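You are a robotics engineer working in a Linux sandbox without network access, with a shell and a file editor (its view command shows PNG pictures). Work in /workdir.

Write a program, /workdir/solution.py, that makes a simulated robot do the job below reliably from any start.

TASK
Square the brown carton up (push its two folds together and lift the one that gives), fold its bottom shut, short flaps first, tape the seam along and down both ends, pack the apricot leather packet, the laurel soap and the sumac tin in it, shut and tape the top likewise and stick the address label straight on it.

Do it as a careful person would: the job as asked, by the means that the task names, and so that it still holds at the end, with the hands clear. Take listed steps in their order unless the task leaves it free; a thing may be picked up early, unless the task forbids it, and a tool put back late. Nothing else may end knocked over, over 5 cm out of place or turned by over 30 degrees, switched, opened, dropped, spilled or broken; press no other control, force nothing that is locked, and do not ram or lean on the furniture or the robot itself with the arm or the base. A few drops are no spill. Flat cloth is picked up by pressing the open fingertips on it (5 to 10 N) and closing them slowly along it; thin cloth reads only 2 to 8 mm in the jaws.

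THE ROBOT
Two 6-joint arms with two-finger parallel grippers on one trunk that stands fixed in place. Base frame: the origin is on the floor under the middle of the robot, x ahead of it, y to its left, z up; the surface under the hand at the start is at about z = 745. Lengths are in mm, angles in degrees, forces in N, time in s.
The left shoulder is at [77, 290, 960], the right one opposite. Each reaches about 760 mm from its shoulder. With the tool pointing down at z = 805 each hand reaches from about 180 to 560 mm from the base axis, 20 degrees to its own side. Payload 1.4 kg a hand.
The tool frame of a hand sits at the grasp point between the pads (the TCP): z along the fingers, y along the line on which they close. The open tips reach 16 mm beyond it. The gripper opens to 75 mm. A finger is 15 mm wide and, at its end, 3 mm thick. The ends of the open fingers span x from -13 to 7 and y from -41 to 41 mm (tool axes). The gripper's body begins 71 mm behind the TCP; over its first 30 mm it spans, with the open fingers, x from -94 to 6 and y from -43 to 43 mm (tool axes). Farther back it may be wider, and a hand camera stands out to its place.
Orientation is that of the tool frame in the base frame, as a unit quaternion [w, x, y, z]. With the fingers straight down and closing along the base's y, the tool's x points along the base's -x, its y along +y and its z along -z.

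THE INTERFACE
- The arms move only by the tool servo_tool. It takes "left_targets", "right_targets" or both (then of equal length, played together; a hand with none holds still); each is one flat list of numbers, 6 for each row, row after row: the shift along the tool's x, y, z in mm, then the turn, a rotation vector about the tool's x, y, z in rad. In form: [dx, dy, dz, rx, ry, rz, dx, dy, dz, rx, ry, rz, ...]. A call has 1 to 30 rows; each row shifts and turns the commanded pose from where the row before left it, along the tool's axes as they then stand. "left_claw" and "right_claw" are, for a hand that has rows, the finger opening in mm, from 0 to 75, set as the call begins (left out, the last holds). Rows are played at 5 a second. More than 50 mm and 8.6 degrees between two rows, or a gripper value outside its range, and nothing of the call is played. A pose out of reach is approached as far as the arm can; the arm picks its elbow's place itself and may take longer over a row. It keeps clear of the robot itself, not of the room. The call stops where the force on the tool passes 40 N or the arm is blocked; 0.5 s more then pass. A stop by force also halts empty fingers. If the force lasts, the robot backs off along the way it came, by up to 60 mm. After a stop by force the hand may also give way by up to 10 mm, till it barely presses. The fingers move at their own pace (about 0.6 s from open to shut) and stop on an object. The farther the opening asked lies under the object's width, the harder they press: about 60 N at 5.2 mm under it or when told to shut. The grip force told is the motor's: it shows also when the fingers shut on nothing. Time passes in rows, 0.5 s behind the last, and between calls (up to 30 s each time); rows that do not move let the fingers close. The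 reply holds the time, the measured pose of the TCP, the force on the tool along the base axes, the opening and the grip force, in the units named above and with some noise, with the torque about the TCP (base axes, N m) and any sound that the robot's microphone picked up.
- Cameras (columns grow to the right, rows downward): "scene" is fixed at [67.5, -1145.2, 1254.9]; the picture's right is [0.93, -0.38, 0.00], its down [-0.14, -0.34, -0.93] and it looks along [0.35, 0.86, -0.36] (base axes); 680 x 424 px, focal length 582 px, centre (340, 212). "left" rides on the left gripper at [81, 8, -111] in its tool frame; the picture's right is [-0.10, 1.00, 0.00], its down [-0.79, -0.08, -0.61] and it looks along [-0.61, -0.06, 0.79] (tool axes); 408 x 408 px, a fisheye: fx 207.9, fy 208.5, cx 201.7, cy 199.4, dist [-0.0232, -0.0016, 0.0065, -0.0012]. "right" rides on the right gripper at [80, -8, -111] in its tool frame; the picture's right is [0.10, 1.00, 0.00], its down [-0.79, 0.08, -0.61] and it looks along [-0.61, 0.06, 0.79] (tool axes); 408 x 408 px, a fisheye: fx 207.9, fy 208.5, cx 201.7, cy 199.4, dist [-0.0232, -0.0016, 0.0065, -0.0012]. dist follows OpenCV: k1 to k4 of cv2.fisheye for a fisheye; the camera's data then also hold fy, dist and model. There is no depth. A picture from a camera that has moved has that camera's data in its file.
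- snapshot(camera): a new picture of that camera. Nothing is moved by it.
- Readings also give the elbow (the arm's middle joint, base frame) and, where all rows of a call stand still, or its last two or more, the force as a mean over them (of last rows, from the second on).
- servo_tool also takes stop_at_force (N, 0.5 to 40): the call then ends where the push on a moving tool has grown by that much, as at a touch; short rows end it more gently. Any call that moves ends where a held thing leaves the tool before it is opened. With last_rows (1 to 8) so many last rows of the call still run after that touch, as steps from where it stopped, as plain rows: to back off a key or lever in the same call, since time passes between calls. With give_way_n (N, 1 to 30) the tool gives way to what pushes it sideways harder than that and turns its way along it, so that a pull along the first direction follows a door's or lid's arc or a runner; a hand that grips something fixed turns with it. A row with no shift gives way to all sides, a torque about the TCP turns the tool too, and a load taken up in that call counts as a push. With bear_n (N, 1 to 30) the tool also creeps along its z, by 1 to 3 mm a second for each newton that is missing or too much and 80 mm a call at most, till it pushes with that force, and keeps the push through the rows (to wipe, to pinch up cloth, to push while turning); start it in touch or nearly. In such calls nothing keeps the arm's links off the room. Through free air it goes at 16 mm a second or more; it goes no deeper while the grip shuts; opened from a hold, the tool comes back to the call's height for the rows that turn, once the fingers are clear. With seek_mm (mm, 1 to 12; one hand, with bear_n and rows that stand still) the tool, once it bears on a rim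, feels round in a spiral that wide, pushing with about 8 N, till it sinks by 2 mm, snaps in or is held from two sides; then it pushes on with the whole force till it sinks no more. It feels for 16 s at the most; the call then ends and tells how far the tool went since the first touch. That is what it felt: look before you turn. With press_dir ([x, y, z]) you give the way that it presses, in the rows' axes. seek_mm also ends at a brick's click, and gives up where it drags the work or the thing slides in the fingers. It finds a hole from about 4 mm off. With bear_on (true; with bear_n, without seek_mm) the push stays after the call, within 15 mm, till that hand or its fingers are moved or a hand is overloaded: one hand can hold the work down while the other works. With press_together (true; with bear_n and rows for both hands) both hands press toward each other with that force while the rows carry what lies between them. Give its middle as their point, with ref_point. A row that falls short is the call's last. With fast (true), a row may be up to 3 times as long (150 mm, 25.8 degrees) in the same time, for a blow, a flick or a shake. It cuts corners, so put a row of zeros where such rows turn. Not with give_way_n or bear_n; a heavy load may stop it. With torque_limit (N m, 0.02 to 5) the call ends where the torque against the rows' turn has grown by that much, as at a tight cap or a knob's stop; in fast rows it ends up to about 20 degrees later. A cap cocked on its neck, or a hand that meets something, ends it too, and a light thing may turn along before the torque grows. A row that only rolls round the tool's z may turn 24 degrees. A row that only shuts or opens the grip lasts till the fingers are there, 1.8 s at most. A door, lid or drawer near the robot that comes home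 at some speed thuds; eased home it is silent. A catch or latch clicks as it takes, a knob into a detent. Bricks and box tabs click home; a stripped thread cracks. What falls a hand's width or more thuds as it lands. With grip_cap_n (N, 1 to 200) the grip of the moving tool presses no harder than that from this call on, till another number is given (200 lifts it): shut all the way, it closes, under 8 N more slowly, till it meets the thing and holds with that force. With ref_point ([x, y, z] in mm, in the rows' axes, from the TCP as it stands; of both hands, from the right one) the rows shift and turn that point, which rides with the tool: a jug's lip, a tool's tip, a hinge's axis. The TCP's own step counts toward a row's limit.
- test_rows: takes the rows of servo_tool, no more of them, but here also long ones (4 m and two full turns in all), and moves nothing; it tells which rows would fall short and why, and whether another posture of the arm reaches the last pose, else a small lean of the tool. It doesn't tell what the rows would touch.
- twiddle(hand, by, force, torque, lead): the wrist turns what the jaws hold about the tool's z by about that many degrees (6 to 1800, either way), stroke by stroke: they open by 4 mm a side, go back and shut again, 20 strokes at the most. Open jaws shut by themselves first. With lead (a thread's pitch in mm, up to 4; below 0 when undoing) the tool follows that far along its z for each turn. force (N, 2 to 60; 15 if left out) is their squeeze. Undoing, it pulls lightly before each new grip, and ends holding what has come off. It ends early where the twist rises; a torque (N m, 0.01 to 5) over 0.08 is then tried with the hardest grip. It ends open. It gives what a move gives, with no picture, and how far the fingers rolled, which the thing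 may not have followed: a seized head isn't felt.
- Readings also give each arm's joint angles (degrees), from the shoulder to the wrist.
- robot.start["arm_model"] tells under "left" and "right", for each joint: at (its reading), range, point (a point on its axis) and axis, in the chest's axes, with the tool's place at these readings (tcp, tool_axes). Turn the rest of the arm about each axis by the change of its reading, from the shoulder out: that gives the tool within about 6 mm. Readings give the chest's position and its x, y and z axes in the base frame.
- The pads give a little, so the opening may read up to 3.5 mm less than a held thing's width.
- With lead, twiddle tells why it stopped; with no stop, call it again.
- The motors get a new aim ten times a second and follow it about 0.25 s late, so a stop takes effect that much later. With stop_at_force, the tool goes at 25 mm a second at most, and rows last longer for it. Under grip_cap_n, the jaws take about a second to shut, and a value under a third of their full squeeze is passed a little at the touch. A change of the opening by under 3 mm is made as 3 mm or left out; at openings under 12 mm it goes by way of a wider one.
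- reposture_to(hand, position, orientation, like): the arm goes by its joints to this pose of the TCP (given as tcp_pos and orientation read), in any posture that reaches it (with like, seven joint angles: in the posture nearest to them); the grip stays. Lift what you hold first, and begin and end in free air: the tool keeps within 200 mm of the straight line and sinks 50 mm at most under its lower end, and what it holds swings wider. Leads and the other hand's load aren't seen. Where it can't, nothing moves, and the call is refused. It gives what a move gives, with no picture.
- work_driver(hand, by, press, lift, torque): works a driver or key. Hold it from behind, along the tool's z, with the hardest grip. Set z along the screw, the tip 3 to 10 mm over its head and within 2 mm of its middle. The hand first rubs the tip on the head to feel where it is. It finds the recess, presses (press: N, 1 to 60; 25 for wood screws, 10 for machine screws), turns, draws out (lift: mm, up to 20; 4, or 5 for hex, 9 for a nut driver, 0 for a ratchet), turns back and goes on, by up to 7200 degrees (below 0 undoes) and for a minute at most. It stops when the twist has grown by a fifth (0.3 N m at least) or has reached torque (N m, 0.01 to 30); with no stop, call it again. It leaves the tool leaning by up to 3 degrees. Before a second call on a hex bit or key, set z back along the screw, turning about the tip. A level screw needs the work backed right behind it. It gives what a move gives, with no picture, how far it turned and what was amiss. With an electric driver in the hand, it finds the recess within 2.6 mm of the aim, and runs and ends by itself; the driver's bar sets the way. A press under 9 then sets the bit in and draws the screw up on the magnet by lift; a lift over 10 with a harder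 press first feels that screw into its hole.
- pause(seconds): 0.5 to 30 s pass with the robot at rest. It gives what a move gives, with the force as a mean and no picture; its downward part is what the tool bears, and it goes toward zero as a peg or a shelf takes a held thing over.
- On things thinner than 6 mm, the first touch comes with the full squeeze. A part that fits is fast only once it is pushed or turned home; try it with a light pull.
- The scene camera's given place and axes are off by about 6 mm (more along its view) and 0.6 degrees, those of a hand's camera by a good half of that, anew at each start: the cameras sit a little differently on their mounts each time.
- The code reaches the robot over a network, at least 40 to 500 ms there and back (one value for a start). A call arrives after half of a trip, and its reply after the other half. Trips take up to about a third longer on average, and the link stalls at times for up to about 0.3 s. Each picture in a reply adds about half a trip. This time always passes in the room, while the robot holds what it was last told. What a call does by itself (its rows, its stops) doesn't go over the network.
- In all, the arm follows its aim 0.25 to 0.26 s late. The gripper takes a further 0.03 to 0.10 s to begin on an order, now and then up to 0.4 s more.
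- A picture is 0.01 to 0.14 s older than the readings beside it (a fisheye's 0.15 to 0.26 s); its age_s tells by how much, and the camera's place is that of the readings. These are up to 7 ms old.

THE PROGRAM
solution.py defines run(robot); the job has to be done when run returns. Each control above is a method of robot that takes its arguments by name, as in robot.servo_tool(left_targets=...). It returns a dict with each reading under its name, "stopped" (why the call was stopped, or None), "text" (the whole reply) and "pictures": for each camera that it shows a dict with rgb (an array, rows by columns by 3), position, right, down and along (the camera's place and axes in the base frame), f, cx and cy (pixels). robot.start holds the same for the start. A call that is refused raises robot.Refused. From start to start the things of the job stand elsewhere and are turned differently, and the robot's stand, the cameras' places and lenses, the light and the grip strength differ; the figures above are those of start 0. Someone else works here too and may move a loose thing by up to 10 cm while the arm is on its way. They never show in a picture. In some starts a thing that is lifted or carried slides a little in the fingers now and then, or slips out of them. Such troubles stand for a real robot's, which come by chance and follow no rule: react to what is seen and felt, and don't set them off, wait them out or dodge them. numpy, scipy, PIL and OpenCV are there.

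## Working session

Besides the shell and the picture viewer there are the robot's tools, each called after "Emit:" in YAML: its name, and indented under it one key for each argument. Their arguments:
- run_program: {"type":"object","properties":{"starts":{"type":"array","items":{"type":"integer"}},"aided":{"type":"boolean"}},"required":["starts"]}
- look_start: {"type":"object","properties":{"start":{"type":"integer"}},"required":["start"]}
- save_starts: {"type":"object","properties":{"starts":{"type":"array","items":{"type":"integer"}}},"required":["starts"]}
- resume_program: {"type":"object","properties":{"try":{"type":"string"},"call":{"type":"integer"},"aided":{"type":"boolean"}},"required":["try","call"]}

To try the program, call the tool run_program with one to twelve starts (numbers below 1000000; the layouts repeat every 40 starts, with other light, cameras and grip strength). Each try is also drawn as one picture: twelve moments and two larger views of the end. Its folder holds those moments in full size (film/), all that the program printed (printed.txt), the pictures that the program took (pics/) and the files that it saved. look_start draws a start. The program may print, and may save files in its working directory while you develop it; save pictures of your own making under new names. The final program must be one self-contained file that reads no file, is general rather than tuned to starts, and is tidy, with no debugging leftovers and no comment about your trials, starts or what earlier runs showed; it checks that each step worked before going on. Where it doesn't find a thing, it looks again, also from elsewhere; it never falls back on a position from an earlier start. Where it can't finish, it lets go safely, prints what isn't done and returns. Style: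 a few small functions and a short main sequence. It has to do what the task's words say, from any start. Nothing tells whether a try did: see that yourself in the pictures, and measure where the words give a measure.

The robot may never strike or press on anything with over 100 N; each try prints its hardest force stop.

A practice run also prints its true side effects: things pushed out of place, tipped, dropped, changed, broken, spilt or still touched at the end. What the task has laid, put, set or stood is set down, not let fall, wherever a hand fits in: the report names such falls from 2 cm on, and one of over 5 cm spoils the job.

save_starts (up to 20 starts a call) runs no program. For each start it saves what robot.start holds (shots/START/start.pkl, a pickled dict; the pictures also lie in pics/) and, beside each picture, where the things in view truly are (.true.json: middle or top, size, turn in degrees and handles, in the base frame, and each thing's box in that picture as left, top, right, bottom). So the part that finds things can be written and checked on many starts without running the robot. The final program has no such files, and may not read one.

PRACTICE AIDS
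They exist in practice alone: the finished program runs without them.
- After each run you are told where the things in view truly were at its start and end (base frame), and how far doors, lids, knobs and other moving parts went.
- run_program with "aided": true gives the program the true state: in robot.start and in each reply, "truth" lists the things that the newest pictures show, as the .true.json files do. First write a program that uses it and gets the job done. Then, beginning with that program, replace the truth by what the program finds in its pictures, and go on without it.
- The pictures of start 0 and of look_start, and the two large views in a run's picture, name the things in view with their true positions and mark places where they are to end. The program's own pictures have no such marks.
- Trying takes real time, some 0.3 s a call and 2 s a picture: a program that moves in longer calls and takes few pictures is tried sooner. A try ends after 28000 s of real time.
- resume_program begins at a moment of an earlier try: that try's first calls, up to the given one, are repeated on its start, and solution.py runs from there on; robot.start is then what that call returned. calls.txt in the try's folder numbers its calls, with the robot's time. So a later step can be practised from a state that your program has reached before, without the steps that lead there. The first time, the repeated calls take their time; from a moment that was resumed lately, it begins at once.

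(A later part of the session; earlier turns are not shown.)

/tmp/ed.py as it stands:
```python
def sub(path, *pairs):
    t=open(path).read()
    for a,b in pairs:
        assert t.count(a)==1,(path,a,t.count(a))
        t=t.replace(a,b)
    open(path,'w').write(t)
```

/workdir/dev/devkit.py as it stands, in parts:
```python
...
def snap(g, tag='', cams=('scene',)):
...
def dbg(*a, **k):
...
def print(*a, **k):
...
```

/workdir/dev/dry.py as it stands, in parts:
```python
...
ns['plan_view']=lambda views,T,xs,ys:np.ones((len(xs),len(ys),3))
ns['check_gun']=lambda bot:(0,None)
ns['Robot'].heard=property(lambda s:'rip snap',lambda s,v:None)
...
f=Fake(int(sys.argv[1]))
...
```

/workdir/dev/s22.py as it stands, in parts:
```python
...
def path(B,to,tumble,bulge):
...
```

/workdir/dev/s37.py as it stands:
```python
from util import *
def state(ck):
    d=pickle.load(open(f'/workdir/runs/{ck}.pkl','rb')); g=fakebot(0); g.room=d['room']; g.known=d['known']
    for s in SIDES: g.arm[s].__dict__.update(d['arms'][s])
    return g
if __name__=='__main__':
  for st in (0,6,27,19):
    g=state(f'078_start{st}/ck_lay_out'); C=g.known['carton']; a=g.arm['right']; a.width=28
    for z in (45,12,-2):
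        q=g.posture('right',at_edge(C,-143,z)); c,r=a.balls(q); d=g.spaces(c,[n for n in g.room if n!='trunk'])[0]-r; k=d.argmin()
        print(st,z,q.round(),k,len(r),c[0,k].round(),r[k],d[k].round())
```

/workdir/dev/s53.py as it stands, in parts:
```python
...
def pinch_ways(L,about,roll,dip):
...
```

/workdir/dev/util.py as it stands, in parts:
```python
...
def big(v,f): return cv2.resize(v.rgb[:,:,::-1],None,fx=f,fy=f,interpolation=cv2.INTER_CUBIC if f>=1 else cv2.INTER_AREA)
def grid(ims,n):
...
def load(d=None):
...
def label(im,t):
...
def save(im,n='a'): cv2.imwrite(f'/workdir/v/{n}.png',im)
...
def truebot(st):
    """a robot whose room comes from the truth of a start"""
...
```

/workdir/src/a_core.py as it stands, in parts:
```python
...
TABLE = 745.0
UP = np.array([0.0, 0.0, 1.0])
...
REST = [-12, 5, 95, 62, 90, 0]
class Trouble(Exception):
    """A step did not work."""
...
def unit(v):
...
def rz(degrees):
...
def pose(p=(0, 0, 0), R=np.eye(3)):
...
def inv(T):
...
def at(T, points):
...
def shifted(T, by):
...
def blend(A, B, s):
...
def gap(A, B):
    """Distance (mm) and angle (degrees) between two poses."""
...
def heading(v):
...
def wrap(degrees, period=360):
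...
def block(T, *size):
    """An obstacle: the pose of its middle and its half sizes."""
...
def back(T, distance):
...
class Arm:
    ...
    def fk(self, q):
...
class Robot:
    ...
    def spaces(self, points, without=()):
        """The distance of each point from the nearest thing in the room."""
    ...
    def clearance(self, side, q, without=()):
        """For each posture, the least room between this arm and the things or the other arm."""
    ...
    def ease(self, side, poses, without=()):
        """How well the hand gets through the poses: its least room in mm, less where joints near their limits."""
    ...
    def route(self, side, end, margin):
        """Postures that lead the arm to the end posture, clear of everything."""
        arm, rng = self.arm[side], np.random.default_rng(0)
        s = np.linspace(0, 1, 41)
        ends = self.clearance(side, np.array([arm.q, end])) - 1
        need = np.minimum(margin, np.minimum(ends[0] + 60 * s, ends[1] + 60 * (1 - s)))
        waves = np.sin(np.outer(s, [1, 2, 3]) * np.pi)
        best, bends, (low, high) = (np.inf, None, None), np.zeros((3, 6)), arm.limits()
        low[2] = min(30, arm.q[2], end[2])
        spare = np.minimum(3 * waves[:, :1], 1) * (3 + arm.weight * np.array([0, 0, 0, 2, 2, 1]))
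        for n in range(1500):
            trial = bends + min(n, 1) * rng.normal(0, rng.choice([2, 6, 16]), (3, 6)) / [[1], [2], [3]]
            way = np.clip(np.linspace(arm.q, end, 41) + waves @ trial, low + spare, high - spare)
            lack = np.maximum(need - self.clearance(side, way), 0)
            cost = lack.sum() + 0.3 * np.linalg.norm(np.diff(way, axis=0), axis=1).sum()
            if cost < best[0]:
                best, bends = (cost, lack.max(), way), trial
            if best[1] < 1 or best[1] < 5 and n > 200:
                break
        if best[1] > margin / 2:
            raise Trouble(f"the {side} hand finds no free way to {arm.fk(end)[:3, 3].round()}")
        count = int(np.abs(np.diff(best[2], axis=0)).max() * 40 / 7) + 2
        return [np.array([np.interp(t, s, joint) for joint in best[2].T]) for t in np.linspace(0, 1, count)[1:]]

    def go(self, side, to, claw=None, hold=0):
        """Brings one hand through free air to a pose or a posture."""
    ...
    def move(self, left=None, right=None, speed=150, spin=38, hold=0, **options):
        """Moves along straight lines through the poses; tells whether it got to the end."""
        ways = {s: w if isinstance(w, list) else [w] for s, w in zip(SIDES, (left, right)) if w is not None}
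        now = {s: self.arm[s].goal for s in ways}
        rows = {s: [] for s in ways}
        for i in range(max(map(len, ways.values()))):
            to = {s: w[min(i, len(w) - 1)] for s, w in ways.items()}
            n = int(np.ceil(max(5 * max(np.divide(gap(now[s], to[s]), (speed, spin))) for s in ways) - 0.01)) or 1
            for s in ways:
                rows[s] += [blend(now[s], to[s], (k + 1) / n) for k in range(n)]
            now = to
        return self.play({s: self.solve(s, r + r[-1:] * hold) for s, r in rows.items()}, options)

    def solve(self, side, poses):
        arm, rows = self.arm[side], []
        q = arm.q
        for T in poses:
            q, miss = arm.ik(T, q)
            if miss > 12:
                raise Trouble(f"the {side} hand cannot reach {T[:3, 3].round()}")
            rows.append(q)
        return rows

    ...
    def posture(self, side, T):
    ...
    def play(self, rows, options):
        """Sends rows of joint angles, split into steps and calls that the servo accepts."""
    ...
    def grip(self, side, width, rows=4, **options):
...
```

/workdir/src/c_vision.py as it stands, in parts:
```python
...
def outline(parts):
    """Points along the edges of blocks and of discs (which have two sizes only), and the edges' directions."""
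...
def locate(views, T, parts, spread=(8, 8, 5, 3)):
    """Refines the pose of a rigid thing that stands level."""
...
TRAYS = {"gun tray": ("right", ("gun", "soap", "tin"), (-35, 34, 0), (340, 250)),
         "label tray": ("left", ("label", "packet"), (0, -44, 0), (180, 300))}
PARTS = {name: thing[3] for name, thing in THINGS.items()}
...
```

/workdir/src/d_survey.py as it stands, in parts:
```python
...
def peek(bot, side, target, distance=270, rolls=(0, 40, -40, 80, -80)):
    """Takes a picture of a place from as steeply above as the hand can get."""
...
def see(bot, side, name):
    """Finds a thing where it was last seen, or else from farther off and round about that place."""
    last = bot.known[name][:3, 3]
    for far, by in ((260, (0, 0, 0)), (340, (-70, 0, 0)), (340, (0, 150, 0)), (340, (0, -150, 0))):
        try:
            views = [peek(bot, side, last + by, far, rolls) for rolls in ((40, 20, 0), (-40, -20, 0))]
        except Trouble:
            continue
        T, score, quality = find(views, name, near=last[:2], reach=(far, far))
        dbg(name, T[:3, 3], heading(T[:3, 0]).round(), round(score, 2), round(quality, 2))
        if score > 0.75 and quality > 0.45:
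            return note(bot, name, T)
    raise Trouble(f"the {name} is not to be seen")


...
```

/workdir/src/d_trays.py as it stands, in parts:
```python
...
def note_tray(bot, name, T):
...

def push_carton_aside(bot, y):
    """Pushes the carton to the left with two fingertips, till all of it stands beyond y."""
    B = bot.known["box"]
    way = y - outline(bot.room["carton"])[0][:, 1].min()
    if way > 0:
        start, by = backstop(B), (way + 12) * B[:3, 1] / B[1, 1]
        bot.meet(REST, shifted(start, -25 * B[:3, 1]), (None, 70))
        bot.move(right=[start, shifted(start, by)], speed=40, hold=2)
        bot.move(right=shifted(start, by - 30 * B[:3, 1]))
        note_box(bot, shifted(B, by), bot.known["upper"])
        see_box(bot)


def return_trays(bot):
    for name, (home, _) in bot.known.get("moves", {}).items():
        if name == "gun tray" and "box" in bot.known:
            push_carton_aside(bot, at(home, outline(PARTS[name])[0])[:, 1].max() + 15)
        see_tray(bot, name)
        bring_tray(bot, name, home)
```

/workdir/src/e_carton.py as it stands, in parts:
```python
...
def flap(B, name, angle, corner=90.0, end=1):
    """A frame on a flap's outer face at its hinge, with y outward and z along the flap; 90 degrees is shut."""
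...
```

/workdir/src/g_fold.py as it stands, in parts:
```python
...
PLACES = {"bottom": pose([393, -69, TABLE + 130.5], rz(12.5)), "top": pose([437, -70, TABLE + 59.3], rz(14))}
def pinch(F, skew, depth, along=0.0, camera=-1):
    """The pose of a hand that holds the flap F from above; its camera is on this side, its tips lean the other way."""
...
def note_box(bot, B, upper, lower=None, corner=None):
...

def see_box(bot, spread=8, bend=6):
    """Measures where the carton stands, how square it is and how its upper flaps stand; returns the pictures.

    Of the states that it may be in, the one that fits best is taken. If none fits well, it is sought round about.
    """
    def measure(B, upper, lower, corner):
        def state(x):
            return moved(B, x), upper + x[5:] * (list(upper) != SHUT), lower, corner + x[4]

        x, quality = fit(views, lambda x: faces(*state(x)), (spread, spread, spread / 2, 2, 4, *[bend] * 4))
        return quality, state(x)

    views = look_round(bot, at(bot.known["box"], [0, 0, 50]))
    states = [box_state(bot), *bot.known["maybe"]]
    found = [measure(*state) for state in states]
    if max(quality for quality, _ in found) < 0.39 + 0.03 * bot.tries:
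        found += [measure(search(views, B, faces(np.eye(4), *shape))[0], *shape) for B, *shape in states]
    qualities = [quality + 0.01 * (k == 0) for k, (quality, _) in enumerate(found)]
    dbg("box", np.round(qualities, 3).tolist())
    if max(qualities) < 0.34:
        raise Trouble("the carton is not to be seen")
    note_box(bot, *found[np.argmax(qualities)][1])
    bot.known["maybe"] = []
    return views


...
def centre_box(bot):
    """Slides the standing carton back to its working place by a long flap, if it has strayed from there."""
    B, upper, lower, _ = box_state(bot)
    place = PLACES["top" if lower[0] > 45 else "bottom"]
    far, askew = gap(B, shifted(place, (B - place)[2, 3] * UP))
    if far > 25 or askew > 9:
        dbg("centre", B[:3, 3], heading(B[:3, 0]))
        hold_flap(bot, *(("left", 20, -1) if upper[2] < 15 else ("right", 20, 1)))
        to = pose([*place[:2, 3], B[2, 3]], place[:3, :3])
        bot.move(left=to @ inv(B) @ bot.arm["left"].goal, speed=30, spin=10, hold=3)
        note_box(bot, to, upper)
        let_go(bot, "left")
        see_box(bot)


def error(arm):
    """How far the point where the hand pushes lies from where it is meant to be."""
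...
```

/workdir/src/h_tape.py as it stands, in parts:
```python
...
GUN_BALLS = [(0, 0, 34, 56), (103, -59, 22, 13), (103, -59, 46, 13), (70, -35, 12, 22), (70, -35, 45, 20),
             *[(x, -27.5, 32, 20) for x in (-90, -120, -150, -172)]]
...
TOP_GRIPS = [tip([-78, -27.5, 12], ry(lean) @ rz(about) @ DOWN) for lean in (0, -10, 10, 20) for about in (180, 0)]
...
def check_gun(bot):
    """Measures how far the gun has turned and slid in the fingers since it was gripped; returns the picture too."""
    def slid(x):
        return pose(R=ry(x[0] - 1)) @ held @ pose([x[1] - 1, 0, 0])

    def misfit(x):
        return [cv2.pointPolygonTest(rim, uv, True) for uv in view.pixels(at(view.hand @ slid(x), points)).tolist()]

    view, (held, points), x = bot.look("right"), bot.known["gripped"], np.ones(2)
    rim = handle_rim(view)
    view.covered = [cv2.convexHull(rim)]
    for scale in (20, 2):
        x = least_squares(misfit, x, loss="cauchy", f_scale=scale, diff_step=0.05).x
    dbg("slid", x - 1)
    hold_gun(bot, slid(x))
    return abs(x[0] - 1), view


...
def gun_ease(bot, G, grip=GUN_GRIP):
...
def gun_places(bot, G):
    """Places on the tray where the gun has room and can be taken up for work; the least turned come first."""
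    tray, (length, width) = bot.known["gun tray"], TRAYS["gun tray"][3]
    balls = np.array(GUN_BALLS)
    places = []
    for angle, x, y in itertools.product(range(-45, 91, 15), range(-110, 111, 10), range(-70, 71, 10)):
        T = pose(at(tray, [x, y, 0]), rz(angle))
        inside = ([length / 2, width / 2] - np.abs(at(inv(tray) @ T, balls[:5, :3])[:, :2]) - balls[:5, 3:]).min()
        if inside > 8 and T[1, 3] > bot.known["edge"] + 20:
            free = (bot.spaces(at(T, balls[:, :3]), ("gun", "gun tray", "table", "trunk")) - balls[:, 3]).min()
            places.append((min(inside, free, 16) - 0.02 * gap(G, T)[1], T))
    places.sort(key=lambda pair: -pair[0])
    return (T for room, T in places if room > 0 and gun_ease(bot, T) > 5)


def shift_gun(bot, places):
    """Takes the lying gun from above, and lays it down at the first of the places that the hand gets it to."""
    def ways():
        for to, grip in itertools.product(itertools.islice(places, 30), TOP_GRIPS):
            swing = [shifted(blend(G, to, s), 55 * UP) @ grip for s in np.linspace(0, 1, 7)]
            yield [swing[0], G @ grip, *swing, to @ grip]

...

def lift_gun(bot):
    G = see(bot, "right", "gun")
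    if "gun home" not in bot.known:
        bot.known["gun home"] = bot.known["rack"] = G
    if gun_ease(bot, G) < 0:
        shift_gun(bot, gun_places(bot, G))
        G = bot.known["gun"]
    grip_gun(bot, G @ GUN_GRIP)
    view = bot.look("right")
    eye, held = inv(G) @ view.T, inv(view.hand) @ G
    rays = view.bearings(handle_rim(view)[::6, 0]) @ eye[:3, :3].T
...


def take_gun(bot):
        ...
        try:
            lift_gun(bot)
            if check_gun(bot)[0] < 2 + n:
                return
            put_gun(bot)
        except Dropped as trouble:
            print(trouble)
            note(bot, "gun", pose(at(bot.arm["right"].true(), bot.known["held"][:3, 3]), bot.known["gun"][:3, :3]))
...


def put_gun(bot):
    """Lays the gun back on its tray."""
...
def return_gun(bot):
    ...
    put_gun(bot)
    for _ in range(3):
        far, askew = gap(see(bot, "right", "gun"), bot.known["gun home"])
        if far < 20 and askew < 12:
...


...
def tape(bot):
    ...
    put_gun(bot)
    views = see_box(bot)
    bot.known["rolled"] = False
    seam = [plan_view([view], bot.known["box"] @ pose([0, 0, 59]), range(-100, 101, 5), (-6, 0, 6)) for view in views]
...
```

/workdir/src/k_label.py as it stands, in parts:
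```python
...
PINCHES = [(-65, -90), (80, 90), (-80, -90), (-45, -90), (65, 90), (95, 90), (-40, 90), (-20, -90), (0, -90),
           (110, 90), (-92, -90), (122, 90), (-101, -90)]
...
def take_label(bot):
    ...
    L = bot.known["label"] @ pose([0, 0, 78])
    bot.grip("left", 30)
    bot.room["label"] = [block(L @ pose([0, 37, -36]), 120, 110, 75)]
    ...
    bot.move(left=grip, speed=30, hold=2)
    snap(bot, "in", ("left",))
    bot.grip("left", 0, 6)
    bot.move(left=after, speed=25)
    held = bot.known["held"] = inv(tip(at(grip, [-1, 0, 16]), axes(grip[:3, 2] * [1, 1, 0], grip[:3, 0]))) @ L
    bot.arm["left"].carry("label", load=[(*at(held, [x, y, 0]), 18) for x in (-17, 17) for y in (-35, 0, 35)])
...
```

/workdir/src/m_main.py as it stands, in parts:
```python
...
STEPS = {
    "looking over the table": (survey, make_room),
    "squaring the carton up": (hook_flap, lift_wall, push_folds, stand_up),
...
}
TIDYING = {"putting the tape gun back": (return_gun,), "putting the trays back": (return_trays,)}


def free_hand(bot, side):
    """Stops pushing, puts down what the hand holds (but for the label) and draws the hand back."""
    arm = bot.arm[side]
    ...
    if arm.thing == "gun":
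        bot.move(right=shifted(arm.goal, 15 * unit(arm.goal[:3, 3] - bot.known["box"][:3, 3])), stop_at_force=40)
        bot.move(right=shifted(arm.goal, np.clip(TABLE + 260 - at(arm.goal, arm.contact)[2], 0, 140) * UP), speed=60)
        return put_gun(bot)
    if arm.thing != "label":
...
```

```bash
cd /workdir/dev; cat > s42.py <<'E'
from s53 import *
zs=np.linspace(16,-58,75)
face=np.array([(x,0,z) for z in zs for x in np.linspace(5,z-22,25)])
def margin(way,w,dz=2):
    m=99
    for s in np.linspace(0,1,17):
        T=blend(way[0],way[1],s)
        for k in (-1,1):
            P=at(T,face+[0,k*w/2,0]); P=P[np.abs(P[:,2])<dz]
            if len(P):
                o=np.abs(P[:,:2])-[31,50]; m=min(m,(np.linalg.norm(np.maximum(o,0),axis=1)+np.minimum(o.max(1),0)).min())
    return m
for w in (30,44):
  print('opening',w)
  for a,r in PINCHES:
    print(a,r,[round(margin(pinch_ways(np.eye(4),a,r,d),w)) for d in (15,25,35,45,55)])
E
python s42.py
```

```text
opening 30
-65 -90 [31, 11, 3, 0, -2]
80 90 [32, 13, 5, 1, -1]
-80 -90 [32, 13, 5, 1, -1]
-45 -90 [31, 11, 3, 0, -2]
65 90 [31, 11, 3, 0, -2]
95 90 [33, 14, 6, 2, 0]
-40 90 [30, 11, 2, -1, -3]
-20 -90 [30, 12, 4, 1, -2]
0 -90 [35, 16, 7, 4, 1]
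110 90 [29, 11, 3, 0, -3]
-92 -90 [34, 14, 6, 3, 0]
122 90 [23, 7, 0, -3, -5]
-101 -90 [32, 13, 5, 1, -1]
opening 44
-65 -90 [99, 28, 15, 9, 5]
80 90 [99, 29, 17, 11, 7]
-80 -90 [99, 29, 17, 11, 7]
-45 -90 [99, 28, 15, 9, 5]
65 90 [99, 28, 15, 9, 5]
95 90 [99, 31, 18, 12, 8]
-40 90 [99, 27, 14, 9, 4]
-20 -90 [99, 27, 15, 10, 6]
0 -90 [99, 32, 20, 14, 9]
110 90 [99, 26, 14, 9, 5]
-92 -90 [99, 31, 18, 12, 8]
122 90 [99, 21, 10, 5, 1]
-101 -90 [99, 29, 17, 11, 7]
```

```bash
cd /workdir/dev; cat > s42.py <<'E'
from s53 import *
for st in range(40):
    g=truebot(st); g.known.update(lower=[90]*4,corner=90); note_box(g,PLACES['top'],[90]*4)
    del g.room['packet']
    beyond = np.linalg.norm(g.known["packet"][:2, 3] - [60, 300]) - 520
    if beyond>25: note_tray(g,'label tray',shifted(g.known['label tray'],[-1.1*beyond,0,0]))
    L = g.known["label"] @ pose([0, 0, 78]); g.room["label"] = [block(L @ pose([0, 37, -36]), 120, 110, 75)]
    out=[]
    for w in (30,48):
        g.arm['left'].width=w; best=(-999,)
        for d,(a,r) in itertools.product((15, 25, 35, 45, 55), PINCHES):
            best=max(best,(round(g.ease('left',pinch_ways(L,a,r,d))),a,d))
            if best[0]>=8: break
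        out.append(best)
    print(st,L[:2,3].round(),round(heading(L[:3,0])),*out)
E
python s42.py
```

```text
0 [461. 246.] -177 (16, 80, 25) (17, 80, 25)
1 [364. 433.] 69 (16, -80, 15) (16, -80, 15)
2 [424. 240.] -106 (14, -40, 25) (14, -40, 25)
3 [488. 230.] -177 (16, 80, 25) (17, 80, 25)
4 [478. 286.] -79 (11, -40, 15) (11, -40, 15)
5 [613. 275.] -98 (17, -20, 15) (21, -20, 15)
6 [579. 300.] -80 (20, -45, 15) (22, -45, 15)
7 [323. 285.] 172 (10, 80, 45) (10, 80, 45)
8 [279. 319.] 84 (8, -101, 15) (8, -101, 15)
9 [619. 465.] -72 (9, -40, 15) (9, -40, 15)
10 [323. 330.] 125 (11, -101, 55) (9, -101, 55)
11 [668. 429.] -94 (17, 0, 15) (22, 0, 15)
12 [480. 252.] -163 (18, 65, 25) (21, 65, 25)
13 [415. 278.] 111 (16, 80, 55) (18, 80, 55)
14 [415. 255.] -170 (14, 65, 25) (14, 65, 25)
15 [469. 239.] 176 (18, 65, 15) (19, 65, 15)
16 [442. 330.] 25 (18, -65, 15) (19, -65, 15)
17 [599. 296.] -79 (20, -45, 15) (22, -45, 15)
18 [490. 279.] -90 (17, -40, 15) (17, -40, 15)
19 [358. 342.] -5 (17, -20, 15) (21, -20, 15)
20 [446. 265.] -135 (16, 65, 45) (19, 65, 45)
21 [373. 541.] 102 (14, -92, 15) (14, -92, 15)
22 [383. 260.] 135 (13, 95, 45) (12, 95, 45)
23 [364. 242.] 94 (12, 95, 25) (12, 95, 25)
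24 [440. 340.] -15 (19, -45, 15) (19, -45, 15)
25 [399. 290.] 81 (8, -101, 25) (11, -92, 35)
26 [519. 255.] -157 (16, 80, 25) (17, 80, 25)
27 [608. 300.] -88 (10, 0, 15) (10, 0, 15)
28 [369. 271.] 92 (13, 95, 45) (12, 95, 45)
29 [457. 314.] 79 (8, -101, 15) (8, -101, 15)
30 [582. 292.] -94 (15, -20, 25) (20, -20, 25)
31 [367. 342.] -15 (15, -20, 15) (15, -20, 15)
32 [431. 329.] 1 (12, -65, 15) (12, -65, 15)
33 [625. 397.] -94 (17, 0, 15) (21, 0, 15)
34 [485. 326.] -58 (17, 0, 15) (22, 0, 15)
35 [533. 527.] -50 (12, -45, 15) (12, -45, 15)
36 [570. 320.] -67 (17, -40, 15) (17, -40, 15)
37 [566. 546.] -78 (17, -20, 15) (21, -20, 15)
38 [437. 301.] 99 (13, 95, 55) (12, 95, 55)
39 [437. 292.] 90 (10, -101, 45) (8, -101, 45)
```

```bash
cd /workdir; grep -v "^      fit" runs/084_start12/dev.txt | sed -n '/checkpoint 8_tape/,/checkpoint 11_pack/p' | cut -c1-220; cd dev; cat > s42.py <<'E'
from util import *
V,arms,log=load('084_start12')
for n,name,r in log:
    if 459<n<472 and name!='snapshot':
        print(n,name,r.get('time'),r.get('left_tcp_pos'),r.get('left_wrist_force'),r.get('left_grip_width'),r.get('right_tcp_pos'),r.get('stopped'))
E
python s42.py | cut -c1-330
```

```text
checkpoint 8_tape at call 442
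442  l [ 327.   -1. 1107.] e[ 0. -0. -1.] a1 P[ 0.9 -0.6 -1. ] w75 r [ 305. -136. 1108.] e[ 3.  0. -0.] a1 P[ 0.9  1.2 -2.3] w50
     Bt1 C[ 422 -160  876]y12t90 Ft1
span [[-91.8  76.4  34.2]
 [-93.9 -74.8  32.6]]
452 up l [ 412.   48. 1019.] e[-2. -4.  3.] a1 P[-1.7 -7.5 -0.5] w67 r [ 375.  -96. 1015.] e[ 1.  4. -0.] a1 P[1.5 6.1 1. ] w67
     C[ 397 -105  918]y-14t90
box [0.394, 0.238, 0.378, 0.292]
checkpoint 9_lay_on_end at call 465
465  l [ 342.   48. 1037.] e[-2.  3.  0.] a0 P[ 0.2 -0.2  0.3] w67 r [ 332.  -90. 1037.] e[0. 0. 0.] a0 P[ 0.4  0.5 -0.7] w67
     C[ 476 -127  858]y78t87 Rb95 Rt1
  call 468 STOP stopped in row 14 (left hand): the arm was blocked; the commanded pose is now the measured one
TROUBLE set_upright: a hand has met something
['set_upright', 'meet', 'go', 'play', '<genexpr>', '_spy_send', 'send']
469 trouble l [ 232.  185. 1334.] e[0. 0. 0.] a0 P[0. 0. 0.] w40 r [ 378. -371.  999.] e[0. 0. 0.] a0 P[0. 0. 0.] w67
     e gun[ 471 -469  779]y2t0
box [0.387, 0.376]
491 tipped l [330. -21. 977.] e[-2.  1. -1.] a0 P[0.1 0.1 0.9] w3 r [ 378. -370.  998.] e[-1. -2. -1.] a0 P[0.1 0.4 0.6] w67
     Bt-1 C[ 432 -151  855]y-167t85 Lb92 Rb94
box [0.437, 0.278]
checkpoint 10_set_upright at call 504
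504  l [ 365.    7. 1033.] e[-0. -1.  0.] a0 P[ 0.4 -0.  -0.5] w34 r [ 345. -122. 1031.] e[ 1. -1. -2.] a1 P[ 0.1  0.6 -0.5] w67
     Bt1 C[ 468 -152  802]y-167t90
packet [427.8 388.  742.2] 18.0 1.17 0.67
packet [430.2 389.  739.4] 17.0 1.2 0.68
517 gripped l [425. 387. 768.] e[-3. -1. -2.] a0 P[0.1 0.2 1.9] w50 r [ 380. -369.  998.] e[ 0. -1. -2.] a0 P[-0.3  0.1  1. ] w67
523 in l [ 438. -104.  786.] e[-1.  2. -3.] a0 P[-0.2  0.1  0.5] w50 r [ 380. -369.  998.] e[ 0. -1. -1.] a0 P[-0.3  0.1  1. ] w67
     Lb91 acket[ 456 -109  773]y-167t18
packet inside 0.66 [ -2.4 -34.4 -61.2]
soap [ 385.1 -338.1  740.7] 99.0 1.11 0.64
soap [ 383.4 -336.4  738.3] 99.0 1.18 0.7
543 gripped l [ 378.  367. 1000.] e[-2. -1.  1.] a0 P[ 0.6  0.2 -1.1] w61 r [ 381. -340.  768.] e[-3. -0. -2.] a0 P[-0.1  0.3  0.6] w46
      soap[ 395 -347  766]y-82t0 Rb90 acket[ 456 -110  762]y-167t0 e gun[ 470 -469  779]y2t0
547 in l [ 378.  367. 1000.] e[-2. -0.  1.] a0 P[ 0.6  0.1 -1.1] w61 r [420. -46. 789.] e[ 1. -0. -0.] a0 P[-0.   0.   0.2] w46
      soap[438 -53 787]y-167t14 Lb90 Rt-0
soap inside 1.16 [  2.4  34.4 -61.2]
tin [ 484.  -327.5  738.9] 0.0 1.16 0.62
tin [ 485.7 -328.1  740.1] 0.0 0.8 0.48
567 gripped l [ 378.  368. 1001.] e[-2. -0.  2.] a0 P[ 0.6  0.1 -1.3] w61 r [ 482. -325.  767.] e[ 2. -0. -0.] a1 P[-1.   0.2  1.2] w53
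      soap[446 -44 767]y-167t4 c tin[ 498 -337  763]y-86t0 e gun[ 471 -469  779]y2t0
  call 568 STOP stopped in row 5 (right hand): the held thing left the tool; the commanded pose is now the measured one
TROUBLE what the right hand held has slipped out
tin inside 0.01 [  3.5 -60.6 -61.2]
tin [ 460.6 -317.   742.2] -0.0 1.19 0.6
tin [ 445.4 -319.6  737.3] 0.0 0.67 0.44
tin [ 460.8 -317.2  743. ] -0.0 1.21 0.63
592 gripped l [ 378.  368. 1001.] e[-0.  0.  0.] a0 P[0. 0. 0.] w61 r [ 455. -317.  766.] e[ 1.  1. -1.] a1 P[-0.4 -0.2  0.5] w53
     c tin[ 475 -326  767]y-91t9
596 in l [ 378.  368. 1001.] e[-0.  0.  0.] a0 P[0. 0. 0.] w61 r [480. -30. 787.] e[-1.  0.  1.] a0 P[-0.1 -0.1  0.2] w54
     Lt-1 c tin[504 -37 788]y-77t23
tin inside 0.73 [ 59.6  32.6 -61.2]
box [0.44]
checkpoint 11_pack at call 611
460 servo_tool 1047.1 [349.8, 30.6, 1051.0] [1.1, 0.0, 0.8] 66.6 [388.3, -380.2, 1005.8] None
462 servo_tool 1051.8 [349.8, 30.6, 1050.9] [1.0, -0.4, 0.9] 66.6 [314.5, -124.0, 1015.4] None
464 servo_tool 1056.7 [349.7, 30.6, 1050.9] [0.6, -0.3, 0.4] 66.6 [345.7, -91.1, 1046.1] None
466 servo_tool 1078.8 [349.5, 30.6, 1050.9] [0.5, -0.4, 0.0] 66.6 [387.9, -381.5, 1004.2] None
467 servo_tool 1080.2 [349.3, 30.6, 1050.8] [-0.3, 1.1, -0.4] 39.8 [387.9, -381.6, 1004.3] None
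468 servo_tool 1084.2 [233.4, 180.7, 1353.4] [3.3, 3.2, -1.9] 39.8 [388.1, -381.1, 1004.5] stopped in row 14 (left hand): the arm was blocked; the commanded pose is now the measured one
470 servo_tool 1085.1 [233.2, 180.7, 1353.5] [3.3, 1.4, 0.3] 39.8 [388.5, -380.2, 1004.2] None
471 servo_tool 1088.6 [233.2, 180.7, 1353.6] [3.5, 1.6, -0.6] 39.8 [364.3, -376.1, 1071.0] None
```

```bash
cd /workdir/dev; cat > s42.py <<'E'
from s37 import *
V,arms,log=load('084_start12')
for n,name,r in log:
    if n in (467,468,470,472,473): print(n,r.get('left_joint angles'),r.get('left_elbow'),r['text'][:400].replace('\n',' | ') if n==468 else '')
save(grid([label(big(v,1.3),v.n) for v in V if v.n==469],1))
g=state('084_start12/ck_9_lay_on_end'); B=g.known['box']
T=back(pinch(flap(B, "left", g.known["upper"][2], g.known["corner"]), -12, 41, 20),48)
a=g.arm['left']; a.width=40; g.arm['right'].q=np.array(REST,float)
way=g.route('left',g.posture('left',T),22)
for q in way: print(q.round(),a.fk(q)[:3,3].round(),g.clearance('left',q).round())
E
python s42.py | cut -c1-530
```

```text
467 [50.4, 0.4, 0.0, 96.0, 48.6, 94.1, -63.3] [74.2, 282.8, 1223.9] 
468 [48.5, -34.2, 0.0, 71.8, 57.8, 97.9, -39.9] [-25.1, 396.0, 1178.0] time: 1084.2 | left_tcp_pos: [233.4, 180.7, 1353.4] | left_orientation: [0.673, 0.481, 0.562, 0.0] | left_wrist_force: [3.3, 3.2, -1.9] | left_torque: [-0.03, -0.03, 0.0] | left_grip_width: 39.8 | left_grasp_force: 0.0 | left_joint angles: [48.5, -34.2, 0.0, 71.8, 57.8, 97.9, -39.9] | left_elbow: [-25.1, 396.0, 1178.0] | right_tcp_pos: [388.1, -381.1, 1004.5] | right_orientation: [0.183, 0.114, 0.976, -0.025] | right_w
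470 [48.4, -34.2, 0.0, 71.8, 57.8, 97.8, -39.9] [-25.1, 396.0, 1178.0] 
472 [47.3, -34.1, 0.0, 71.5, 58.0, 95.1, -40.1] [-27.1, 394.1, 1179.0] 
473 [47.2, -34.1, 0.0, 71.5, 58.0, 95.1, -40.1] [-26.9, 394.0, 1178.0] 
[ 49.  -5.  91.  55.  94. -60.] [ 338.   51. 1101.] [109.]
[ 49. -11.  87.  56.  94. -56.] [ 325.   65. 1162.] [137.]
[ 49. -17.  83.  58.  94. -52.] [ 305.   87. 1216.] [134.]
[ 49. -23.  79.  60.  95. -49.] [ 282.  114. 1263.] [117.]
[ 49. -29.  76.  61.  95. -45.] [ 256.  144. 1301.] [99.]
[ 49. -34.  73.  62.  96. -42.] [ 231.  175. 1329.] [85.]
[ 48. -38.  71.  63.  97. -39.] [ 208.  204. 1349.] [73.]
[ 48. -42.  70.  63.  98. -36.] [ 188.  230. 1361.] [63.]
[ 48. -46.  70.  64.  99. -33.] [ 172.  252. 1368.] [55.]
[ 47. -49.  70.  63. 101. -31.] [ 161.  269. 1370.] [49.]
[ 47. -51.  71.  63. 103. -29.] [ 155.  282. 1370.] [45.]
[ 47. -52.  73.  62. 104. -28.] [ 155.  288. 1366.] [42.]
[ 47. -53.  75.  60. 106. -27.] [ 160.  290. 1360.] [41.]
[ 46. -54.  78.  59. 108. -25.] [ 168.  288. 1353.] [40.]
[ 46. -54.  82.  57. 110. -25.] [ 180.  283. 1343.] [41.]
[ 46. -53.  86.  54. 112. -24.] [ 194.  274. 1332.] [41.]
[ 46. -53.  90.  52. 114. -23.] [ 210.  263. 1318.] [43.]
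[ 47. -51.  94.  49. 116. -23.] [ 226.  250. 1303.] [44.]
[ 48. -50.  97.  46. 117. -22.] [ 242.  235. 1287.] [46.]
[ 48. -48. 101.  43. 119. -22.] [ 256.  220. 1270.] [48.]
[ 50. -46. 104.  40. 120. -21.] [ 268.  203. 1253.] [50.]
[ 51. -44. 107.  37. 120. -20.] [ 278.  185. 1238.] [53.]
[ 53. -42. 110.  34. 121. -19.] [ 285.  166. 1224.] [55.]
[ 54. -40. 112.  31. 121. -18.] [ 290.  147. 1214.] [58.]
[ 56. -38. 113.  27. 121. -17.] [ 291.  126. 1206.] [60.]
[ 59. -37. 114.  24. 121. -16.] [ 290.  104. 1201.] [63.]
[ 61. -35. 114.  21. 120. -14.] [ 286.   82. 1201.] [66.]
[ 64. -33. 114.  18. 119. -13.] [ 279.   60. 1204.] [69.]
[ 66. -32. 113.  15. 118. -11.] [ 270.   38. 1212.] [72.]
[ 69. -30. 112.  12. 117.  -9.] [ 259.   17. 1222.] [75.]
[ 71. -29. 111.  10. 116.  -7.] [ 246.   -3. 1234.] [79.]
[ 73. -28. 110.   7. 115.  -5.] [ 232.  -21. 1248.] [82.]
[ 76. -26. 109.   4. 114.  -3.] [ 218.  -37. 1262.] [86.]
[ 77. -25. 107.   1. 113.  -0.] [ 205.  -51. 1276.] [91.]
[ 79. -24. 107.  -2. 112.   2.] [ 194.  -63. 1287.] [96.]
[ 80. -22. 106.  -5. 112.   4.] [ 185.  -75. 1294.] [101.]
[ 81. -21. 106.  -9. 112.   5.] [ 179.  -86. 1298.] [108.]
[ 82. -19. 107. -12. 112.   7.] [ 176.  -97. 1296.] [115.]
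[ 82. -17. 108. -16. 113.   9.] [ 179. -108. 1287.] [123.]
[ 81. -15. 110. -19. 114.  10.] [ 186. -118. 1270.] [127.]
[ 80. -13. 113. -23. 115.  11.] [ 197. -127. 1246.] [121.]
[ 79. -11. 116. -27. 117.  12.] [ 213. -132. 1215.] [126.]
[ 77.  -8. 121. -32. 119.  13.] [ 233. -133. 1176.] [138.]
[ 75.  -5. 126. -36. 122.  13.] [ 255. -125. 1131.] [134.]
[ 73.  -2. 131. -41. 125.  14.] [ 279. -109. 1081.] [92.]
[ 70.   1. 137. -45. 128.  14.] [ 300.  -81. 1029.] [50.]
[ 67.   4. 144. -50. 132.  14.] [318. -44. 979.] [7.]
[ 64.   7. 151. -55. 135.  14.] [329.   3. 932.] [25.]
[ 61.  11. 157. -60. 139.  14.] [332.  56. 892.] [20.]
```

View /workdir/v/a.png

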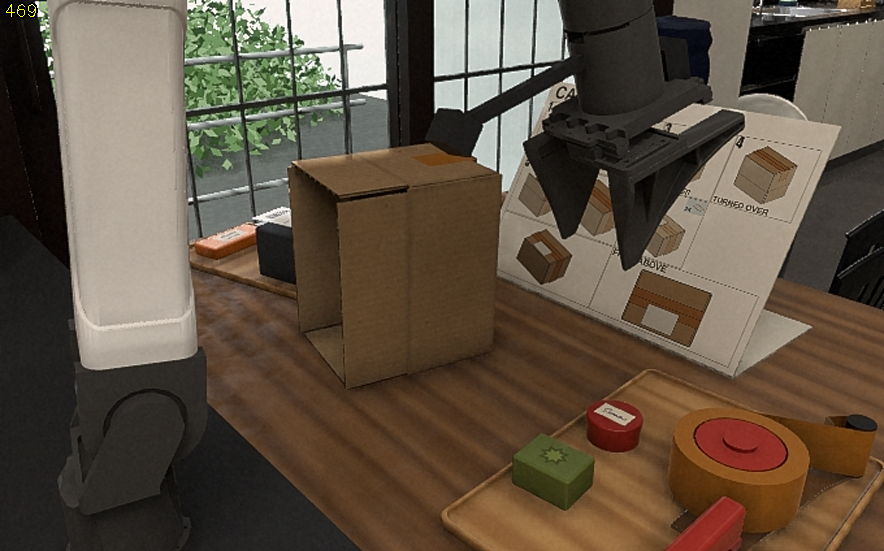

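```bash
cd /workdir; cat > /tmp/e2.py <<'E'
import sys; sys.path.insert(0,'/tmp')
from ed import sub
sub('src/g_fold.py',
('def see_box(bot, spread=8, bend=6):','def see_box(bot, bend=6, favour=0.01):'),
('''    Of the states that it may be in, the one that fits best is taken. If none fits well, it is sought round about.
''','''    Of the states that it may be in, the one that fits best is taken, with a favour for the one that is expected.
    If none fits well, it is sought round about.
'''),
('(spread, spread, spread / 2, 2, 4, *[bend] * 4)','(8, 8, 4, 2, 4, *[bend] * 4)'),
('''    qualities = [quality + 0.01 * (k == 0) for k, (quality, _) in enumerate(found)]''',
 '''    qualities = [quality + favour * (k % len(states) == 0) for k, (quality, _) in enumerate(found)]'''),
('max(qualities) < 0.34','max(qualities) < 0.31'),
('''    if far > 25 or askew > 9:
''','''    if (far > 25 or askew > 9) and list(upper) != SHUT:
'''))
sub('src/a_core.py',
('''        return self.play({s: self.solve(s, r + r[-1:] * hold) for s, r in rows.items()}, options)

    def solve(self, side, poses):
''','''        slack = 80 if "stop_at_force" in options else 12
        return self.play({s: self.solve(s, r + r[-1:] * hold, slack) for s, r in rows.items()}, options)

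    def solve(self, side, poses, slack):
'''),
('if miss > 12:','if miss > slack:'))
sub('src/m_main.py',
('''        bot.move(right=shifted(arm.goal, 15 * unit(arm.goal[:3, 3] - bot.known["box"][:3, 3])), stop_at_force=40)
        bot.move(right=shifted(arm.goal, np.clip(TABLE + 260 - at(arm.goal, arm.contact)[2], 0, 140) * UP), speed=60)
''','''        roller = at(arm.goal, arm.contact)
        out = shifted(arm.goal, 15 * unit(roller - bot.known.get("box", arm.goal)[:3, 3]))
        bot.move(right=[out, shifted(out, np.clip(TABLE + 270 - roller[2], 0, 150) * UP)], stop_at_force=40)
'''),
('''TIDYING = {"putting the tape gun back": (return_gun,), "putting the trays back": (return_trays,)}''',
'''TIDYING = {
    "clearing the trays' places": (put_gun, push_carton_aside),
    "putting the tape gun back": (return_gun,),
    "putting the trays back": (return_trays,),
}'''),
('(survey, make_room)','(survey, make_room, rack_gun)'))
sub('src/d_trays.py',
('''def push_carton_aside(bot, y):
    """Pushes the carton to the left with two fingertips, till all of it stands beyond y."""
    B = bot.known["box"]
    way = y - outline(bot.room["carton"])[0][:, 1].min()
''','''def push_carton_aside(bot):
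    """Pushes the carton to the left with two fingertips, till it is clear of where the gun's tray belongs."""
    if "box" not in bot.known or "gun tray" not in bot.known["moves"]:
        return
    B, home = bot.known["box"], bot.known["moves"]["gun tray"][0]
    way = at(home, outline(PARTS["gun tray"])[0])[:, 1].max() + 15 - outline(bot.room["carton"])[0][:, 1].min()
'''),
('''        if name == "gun tray" and "box" in bot.known:
            push_carton_aside(bot, at(home, outline(PARTS[name])[0])[:, 1].max() + 15)
''',''))
sub('src/d_survey.py',
('''    last = bot.known[name][:3, 3]
    for far, by in''','''    last, parts = bot.known[name], PARTS[name]
    aim = last[:3, 3] + [max((outline(parts)[0] @ last[0, :3]).max() - 110, 0), 0, 0]
    for far, by in'''),
('peek(bot, side, last + by, far, rolls)','peek(bot, side, aim + by, far, rolls)'),
('''near=last[:2], reach=(far, far))
''','''near=last[:2, 3], reach=(far, far))
        if gap(last, T)[0] < 15:
            T, quality = max((T, quality), locate(views, last, parts), key=lambda pair: pair[1])
'''))
sub('src/h_tape.py',
('''    """Measures how far the gun has turned and slid in the fingers since it was gripped; returns the picture too."""''',
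 '''    """Measures how far the gun has turned (degrees) and slid (mm) in the fingers; returns the picture too."""'''),
('return abs(x[0] - 1), view','return np.abs(x - 1), view'),
('if check_gun(bot)[0] < 2 + n:','if (check_gun(bot)[0] < [2 + n, 3.5 + n]).all():'),
('''    places = []
    for angle, x, y in itertools.product(range(-45, 91, 15), range(-110, 111, 10), range(-70, 71, 10)):
        T = pose(at(tray, [x, y, 0]), rz(angle))
        inside = ([length / 2, width / 2] - np.abs(at(inv(tray) @ T, balls[:5, :3])[:, :2]) - balls[:5, 3:]).min()
        if inside > 8 and T[1, 3] > bot.known["edge"] + 20:
            free = (bot.spaces(at(T, balls[:, :3]), ("gun", "gun tray", "table", "trunk")) - balls[:, 3]).min()
            places.append((min(inside, free, 16) - 0.02 * gap(G, T)[1], T))
    places.sort(key=lambda pair: -pair[0])
    return (T for room, T in places if room > 0 and gun_ease(bot, T) > 5)
''','''    for angle in sorted(range(-40, 81, 10), key=lambda angle: abs(wrap(angle - heading(G[:3, 0])))):
        places = [pose(at(tray, [x, y, 0]), rz(angle)) for x in range(-110, 111, 10) for y in range(-70, 71, 10)]
        places = sorted((T for T in places if T[1, 3] > bot.known["edge"] + 20 and room(T) > 8), key=room)
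        yield from itertools.islice((T for T in places[::-1] if gun_ease(bot, T) > 12), 4)
'''),
('''    tray, (length, width) = bot.known["gun tray"], TRAYS["gun tray"][3]
    balls = np.array(GUN_BALLS)
''','''    def room(T):
        inside = half - np.abs(at(inv(tray) @ T, balls[:5, :3])[:, :2]) - balls[:5, 3:]
        free = bot.spaces(at(T, balls[:, :3]), ("gun", "gun tray", "table", "trunk")) - balls[:, 3]
        return min(inside.min(), free.min())

    tray, half, balls = bot.known["gun tray"], np.divide(TRAYS["gun tray"][3], 2), np.array(GUN_BALLS)
'''),
('itertools.product(itertools.islice(places, 30), TOP_GRIPS):','((to, grip) for to in places for grip in TOP_GRIPS):'),
('''def lift_gun(bot):
    G = see(bot, "right", "gun")
    if "gun home" not in bot.known:
        bot.known["gun home"] = bot.known["rack"] = G
    if gun_ease(bot, G) < 0:
        shift_gun(bot, gun_places(bot, G))
        G = bot.known["gun"]
''','''def rack_gun(bot):
    """Looks at the gun, and turns it on its tray if the hand could not take it up for work as it lies."""
    bot.go("left", REST)
    G = bot.known["rack"] = see(bot, "right", "gun")
    bot.known.setdefault("gun home", G)
    if gun_ease(bot, G) < 0:
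        shift_gun(bot, gun_places(bot, G))


def lift_gun(bot):
    rack_gun(bot)
    G = bot.known["gun"]
'''),
('''    put_gun(bot)
    for _ in range(3):
''','''    for _ in range(3):
'''),
('views = see_box(bot)\n','views = see_box(bot, favour=0.035)\n'))
sub('src/k_label.py',('bot.grip("left", 30)','bot.grip("left", 48)'),
('''    snap(bot, "in", ("left",))
''','''    snap(bot, "in", ("left",))
    if np.linalg.norm(error(bot.arm["left"])) > 9:
        raise Trouble("the fingers do not get round the label")
'''))
E
python /tmp/e2.py; grep -n '"rack"' src/*.py; cat dev/all.py; cat dev/e39.py
```

```text
src/h_tape.py:101:    bot.known["rack"] = end @ inv(grip) @ G
src/h_tape.py:105:    lay_gun(bot, bot.known["rack"])
src/h_tape.py:112:    G = bot.known["rack"] = see(bot, "right", "gun")
src/h_tape.py:149:        bot.go("right", shifted(bot.known["rack"] @ inv(bot.known["held"]), 70 * UP), hold=2)
src/h_tape.py:152:        lay_gun(bot, bot.known["rack"])
ALL = [a for acts in (*STEPS.values(), *TIDYING.values()) for a in acts] + [inspect]
def run(robot): stages(robot, *ALL)
```

```bash
cd /workdir; cat > /tmp/e3.py <<'E'
import sys; sys.path.insert(0,'/tmp')
from ed import sub
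sub('src/h_tape.py',
('''    G = bot.known["rack"] = see(bot, "right", "gun")
    bot.known.setdefault("gun home", G)
''','''    G = see(bot, "right", "gun")
    if "held" not in bot.known:
        bot.known["gun home"] = bot.known["rack"] = G
'''),
('''    if "gun home" not in bot.known:
        return
    for _ in range(3):''','''    if "held" not in bot.known:
        return
    for _ in range(3):'''))
sub('src/a_core.py',
('''        if best[1] > margin / 2:
''','''        dbg("route", side, n, round(best[1]), round(np.linalg.norm(np.diff(best[2], axis=0), axis=1).sum() - np.linalg.norm(end - arm.q)), best[2][:, 1].min().round(), [f.name for f in traceback.extract_stack()][-5:-2]) if n else None
        if best[1] > margin / 2:
'''))
E
python /tmp/e3.py; time dev/dryall.sh dev/e39.py 12 37 21 39; for s in 12 37 21 39; do echo == $s; grep "^route" /tmp/dry_$s.txt | awk '$3>60 || $5>40' | tr -d "[]',"; done
```

```text
12 hook_flap:arms.cmd5   File "solution", line 1819, in tape   File "solution", line 1674, in take_gun TypeError: < not supported between instances of int and list
37 hook_flap:arms.cmd4   File "solution", line 1819, in tape   File "solution", line 1674, in take_gun TypeError: < not supported between instances of int and list
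21 drag_tray:L.label-9 let_go:L.label-9 hook_flap:arms.cmd4 TROUBLE tape: the right hand has no room to work TROUBLE tape: the right hand has no room to work TROUBLE tape: the right hand has no room to work TROUBLE tape: the right hand has no room to work TROUBLE GAVE UP tape
39 drag_tray:L.label-7 let_go:L.label-8   File "solution", line 1819, in tape   File "solution", line 1674, in take_gun TypeError: < not supported between instances of int and list
== 12
route right 8 0 45 6.0 persist hook_flap meet
route left 85 1 78 -7.0 persist stand_up meet
route left 3 0 97 -19.0 see_box look_round peek
route right 3 0 100 -2.0 persist fold_short bend
route right 7 0 105 5.0 fold_short hold_flap meet
route right 16 0 150 -14.0 fold_short see_box look_round
== 37
route left 21 1 80 -3.0 persist stand_up meet
route left 3 0 97 -19.0 see_box look_round peek
route right 3 0 100 -2.0 persist fold_short bend
route right 7 0 105 5.0 fold_short hold_flap meet
route right 16 0 150 -14.0 fold_short see_box look_round
== 21
route left 4 0 79 0.0 persist stand_up meet
route left 3 0 97 -19.0 see_box look_round peek
route right 3 0 100 -2.0 persist fold_short bend
route right 7 0 105 5.0 fold_short hold_flap meet
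route right 16 0 150 -14.0 fold_short see_box look_round
== 39
route left 5 0 98 6.0 make_room bring_tray drag_tray
route left 98 0 73 -14.0 persist stand_up meet
route left 3 0 97 -19.0 see_box look_round peek
route right 3 0 100 -2.0 persist fold_short bend
route right 7 0 105 5.0 fold_short hold_flap meet
route right 16 0 150 -14.0 fold_short see_box look_round
real	0m37.542s
user	1m8.044s
sys	0m1.034s
```

```bash
cd /workdir; sed -i "s/ns\['check_gun'\]=lambda bot:(0,None)/ns['check_gun']=lambda bot:(np.zeros(2),None)/" dev/dry.py; cat > /tmp/e3.py <<'E'
import sys; sys.path.insert(0,'/tmp')
from ed import sub
sub('src/a_core.py',
('''        low[2] = min(30, arm.q[2], end[2])
''','''        low[1:3] = np.min([[-22, 30], arm.q[1:3], end[1:3]], axis=0)
'''))
E
python /tmp/e3.py; grep -B3 -A3 TROUBLE /tmp/dry_21.txt | head -20 | cut -c1-200; grep -n "^gun\|rack" /tmp/dry_21.txt | head; cd dev; cat > s42.py <<'E'
from s37 import *
g=state('084_start12/ck_9_lay_on_end'); B=g.known['box']
import traceback,time
T=back(pinch(flap(B, "left", g.known["upper"][2], g.known["corner"]), -12, 41, 20),48)
a=g.arm['left']; a.width=40; g.arm['right'].q=np.array(REST,float)
way=g.route('left',g.posture('left',T),22)
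for q in way[::2]: print(q.round(),a.fk(q)[:3,3].round(),g.clearance('left',q).round())
print('end',g.clearance('left',way[-1]))
for by in ((0,0,60),(0,0,120),(0,0,200),(0,60,0),(0,120,0),(0,200,0),(0,100,100),(-20,150,50)): print(by,g.ease('left',[T,shifted(T,np.divide(by,3)),shifted(T,np.divide(by,1.5)),shifted(T,by)]))
E
python s42.py
```

```text
checkpoint 8_fold_long at call 328
328  l [ 325.   14. 1108.] e[-1.  1.  4.] a1 P[ 0.7 -0.5 -1.4] w50 r [ 304. -125. 1104.] e[ 1.  0. -1.] a1 P[ 0.3  0.2 -0.6] w70
gun [ 376.4 -285.6  745. ] 60.0 1.2 0.6
TROUBLE tape: the right hand has no room to work
['tape', 'take_gun', 'lift_gun', 'rack_gun', 'shift_gun', 'choose']
334 trouble l [380. 368. 998.] e[-0. -0.  1.] a1 P[-0.2  0.1  0.3] w50 r [ 390. -295.  882.] e[-1. -1. -3.] a1 P[0.  0.1 1.4] w70
box [0.61]
gun [ 376.4 -285.6  745. ] 60.0 1.2 0.6
TROUBLE tape: the right hand has no room to work
['tape', 'take_gun', 'lift_gun', 'rack_gun', 'shift_gun', 'choose']
354 trouble l [380. 368. 998.] e[-0. -0.  1.] a1 P[-0.2  0.1  0.3] w50 r [ 390. -295.  882.] e[-1. -1. -3.] a1 P[0.  0.1 1.4] w70
box [0.61]
gun [ 376.4 -285.6  745. ] 60.0 1.2 0.6
TROUBLE tape: the right hand has no room to work
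['tape', 'take_gun', 'lift_gun', 'rack_gun', 'shift_gun', 'choose']
374 trouble l [380. 368. 998.] e[-0. -0.  1.] a1 P[-0.2  0.1  0.3] w50 r [ 390. -295.  882.] e[-1. -1. -3.] a1 P[0.  0.1 1.4] w70
box [0.61]
gun [ 376.4 -285.6  745. ] 60.0 1.2 0.6
TROUBLE tape: the right hand has no room to work
['tape', 'take_gun', 'lift_gun', 'rack_gun', 'shift_gun', 'choose']
8:gun tray [ 466.3 -316.1  745. ] 180.0 0.6
22:gun [ 431.5 -281.9  745. ] 180.0 1.2 0.6
26:gun [ 376.4 -285.6  745. ] 60.0 1.2 0.6
27:checkpoint 2_rack_gun at call 102
67:gun [ 376.4 -285.6  745. ] 60.0 1.2 0.6
69:['tape', 'take_gun', 'lift_gun', 'rack_gun', 'shift_gun', 'choose']
72:gun [ 376.4 -285.6  745. ] 60.0 1.2 0.6
74:['tape', 'take_gun', 'lift_gun', 'rack_gun', 'shift_gun', 'choose']
77:gun [ 376.4 -285.6  745. ] 60.0 1.2 0.6
79:['tape', 'take_gun', 'lift_gun', 'rack_gun', 'shift_gun', 'choose']Traceback (most recent call last):
  File "/workdir/dev/s42.py", line 6, in <module>
    way=g.route('left',g.posture('left',T),22)
  File "/workdir/src/a_core.py", line 369, in route
    dbg("route", side, n, round(best[1]), round(np.linalg.norm(np.diff(best[2], axis=0), axis=1).sum() - np.linalg.norm(end - arm.q)), best[2][:, 1].min().round(), [f.name for f in traceback.extract_stack()][-5:-2]) if n else None
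                                                                                                                                                                                     ^^^^^^^^^
NameError: name 'traceback' is not defined. Did you forget to import 'traceback'?
```

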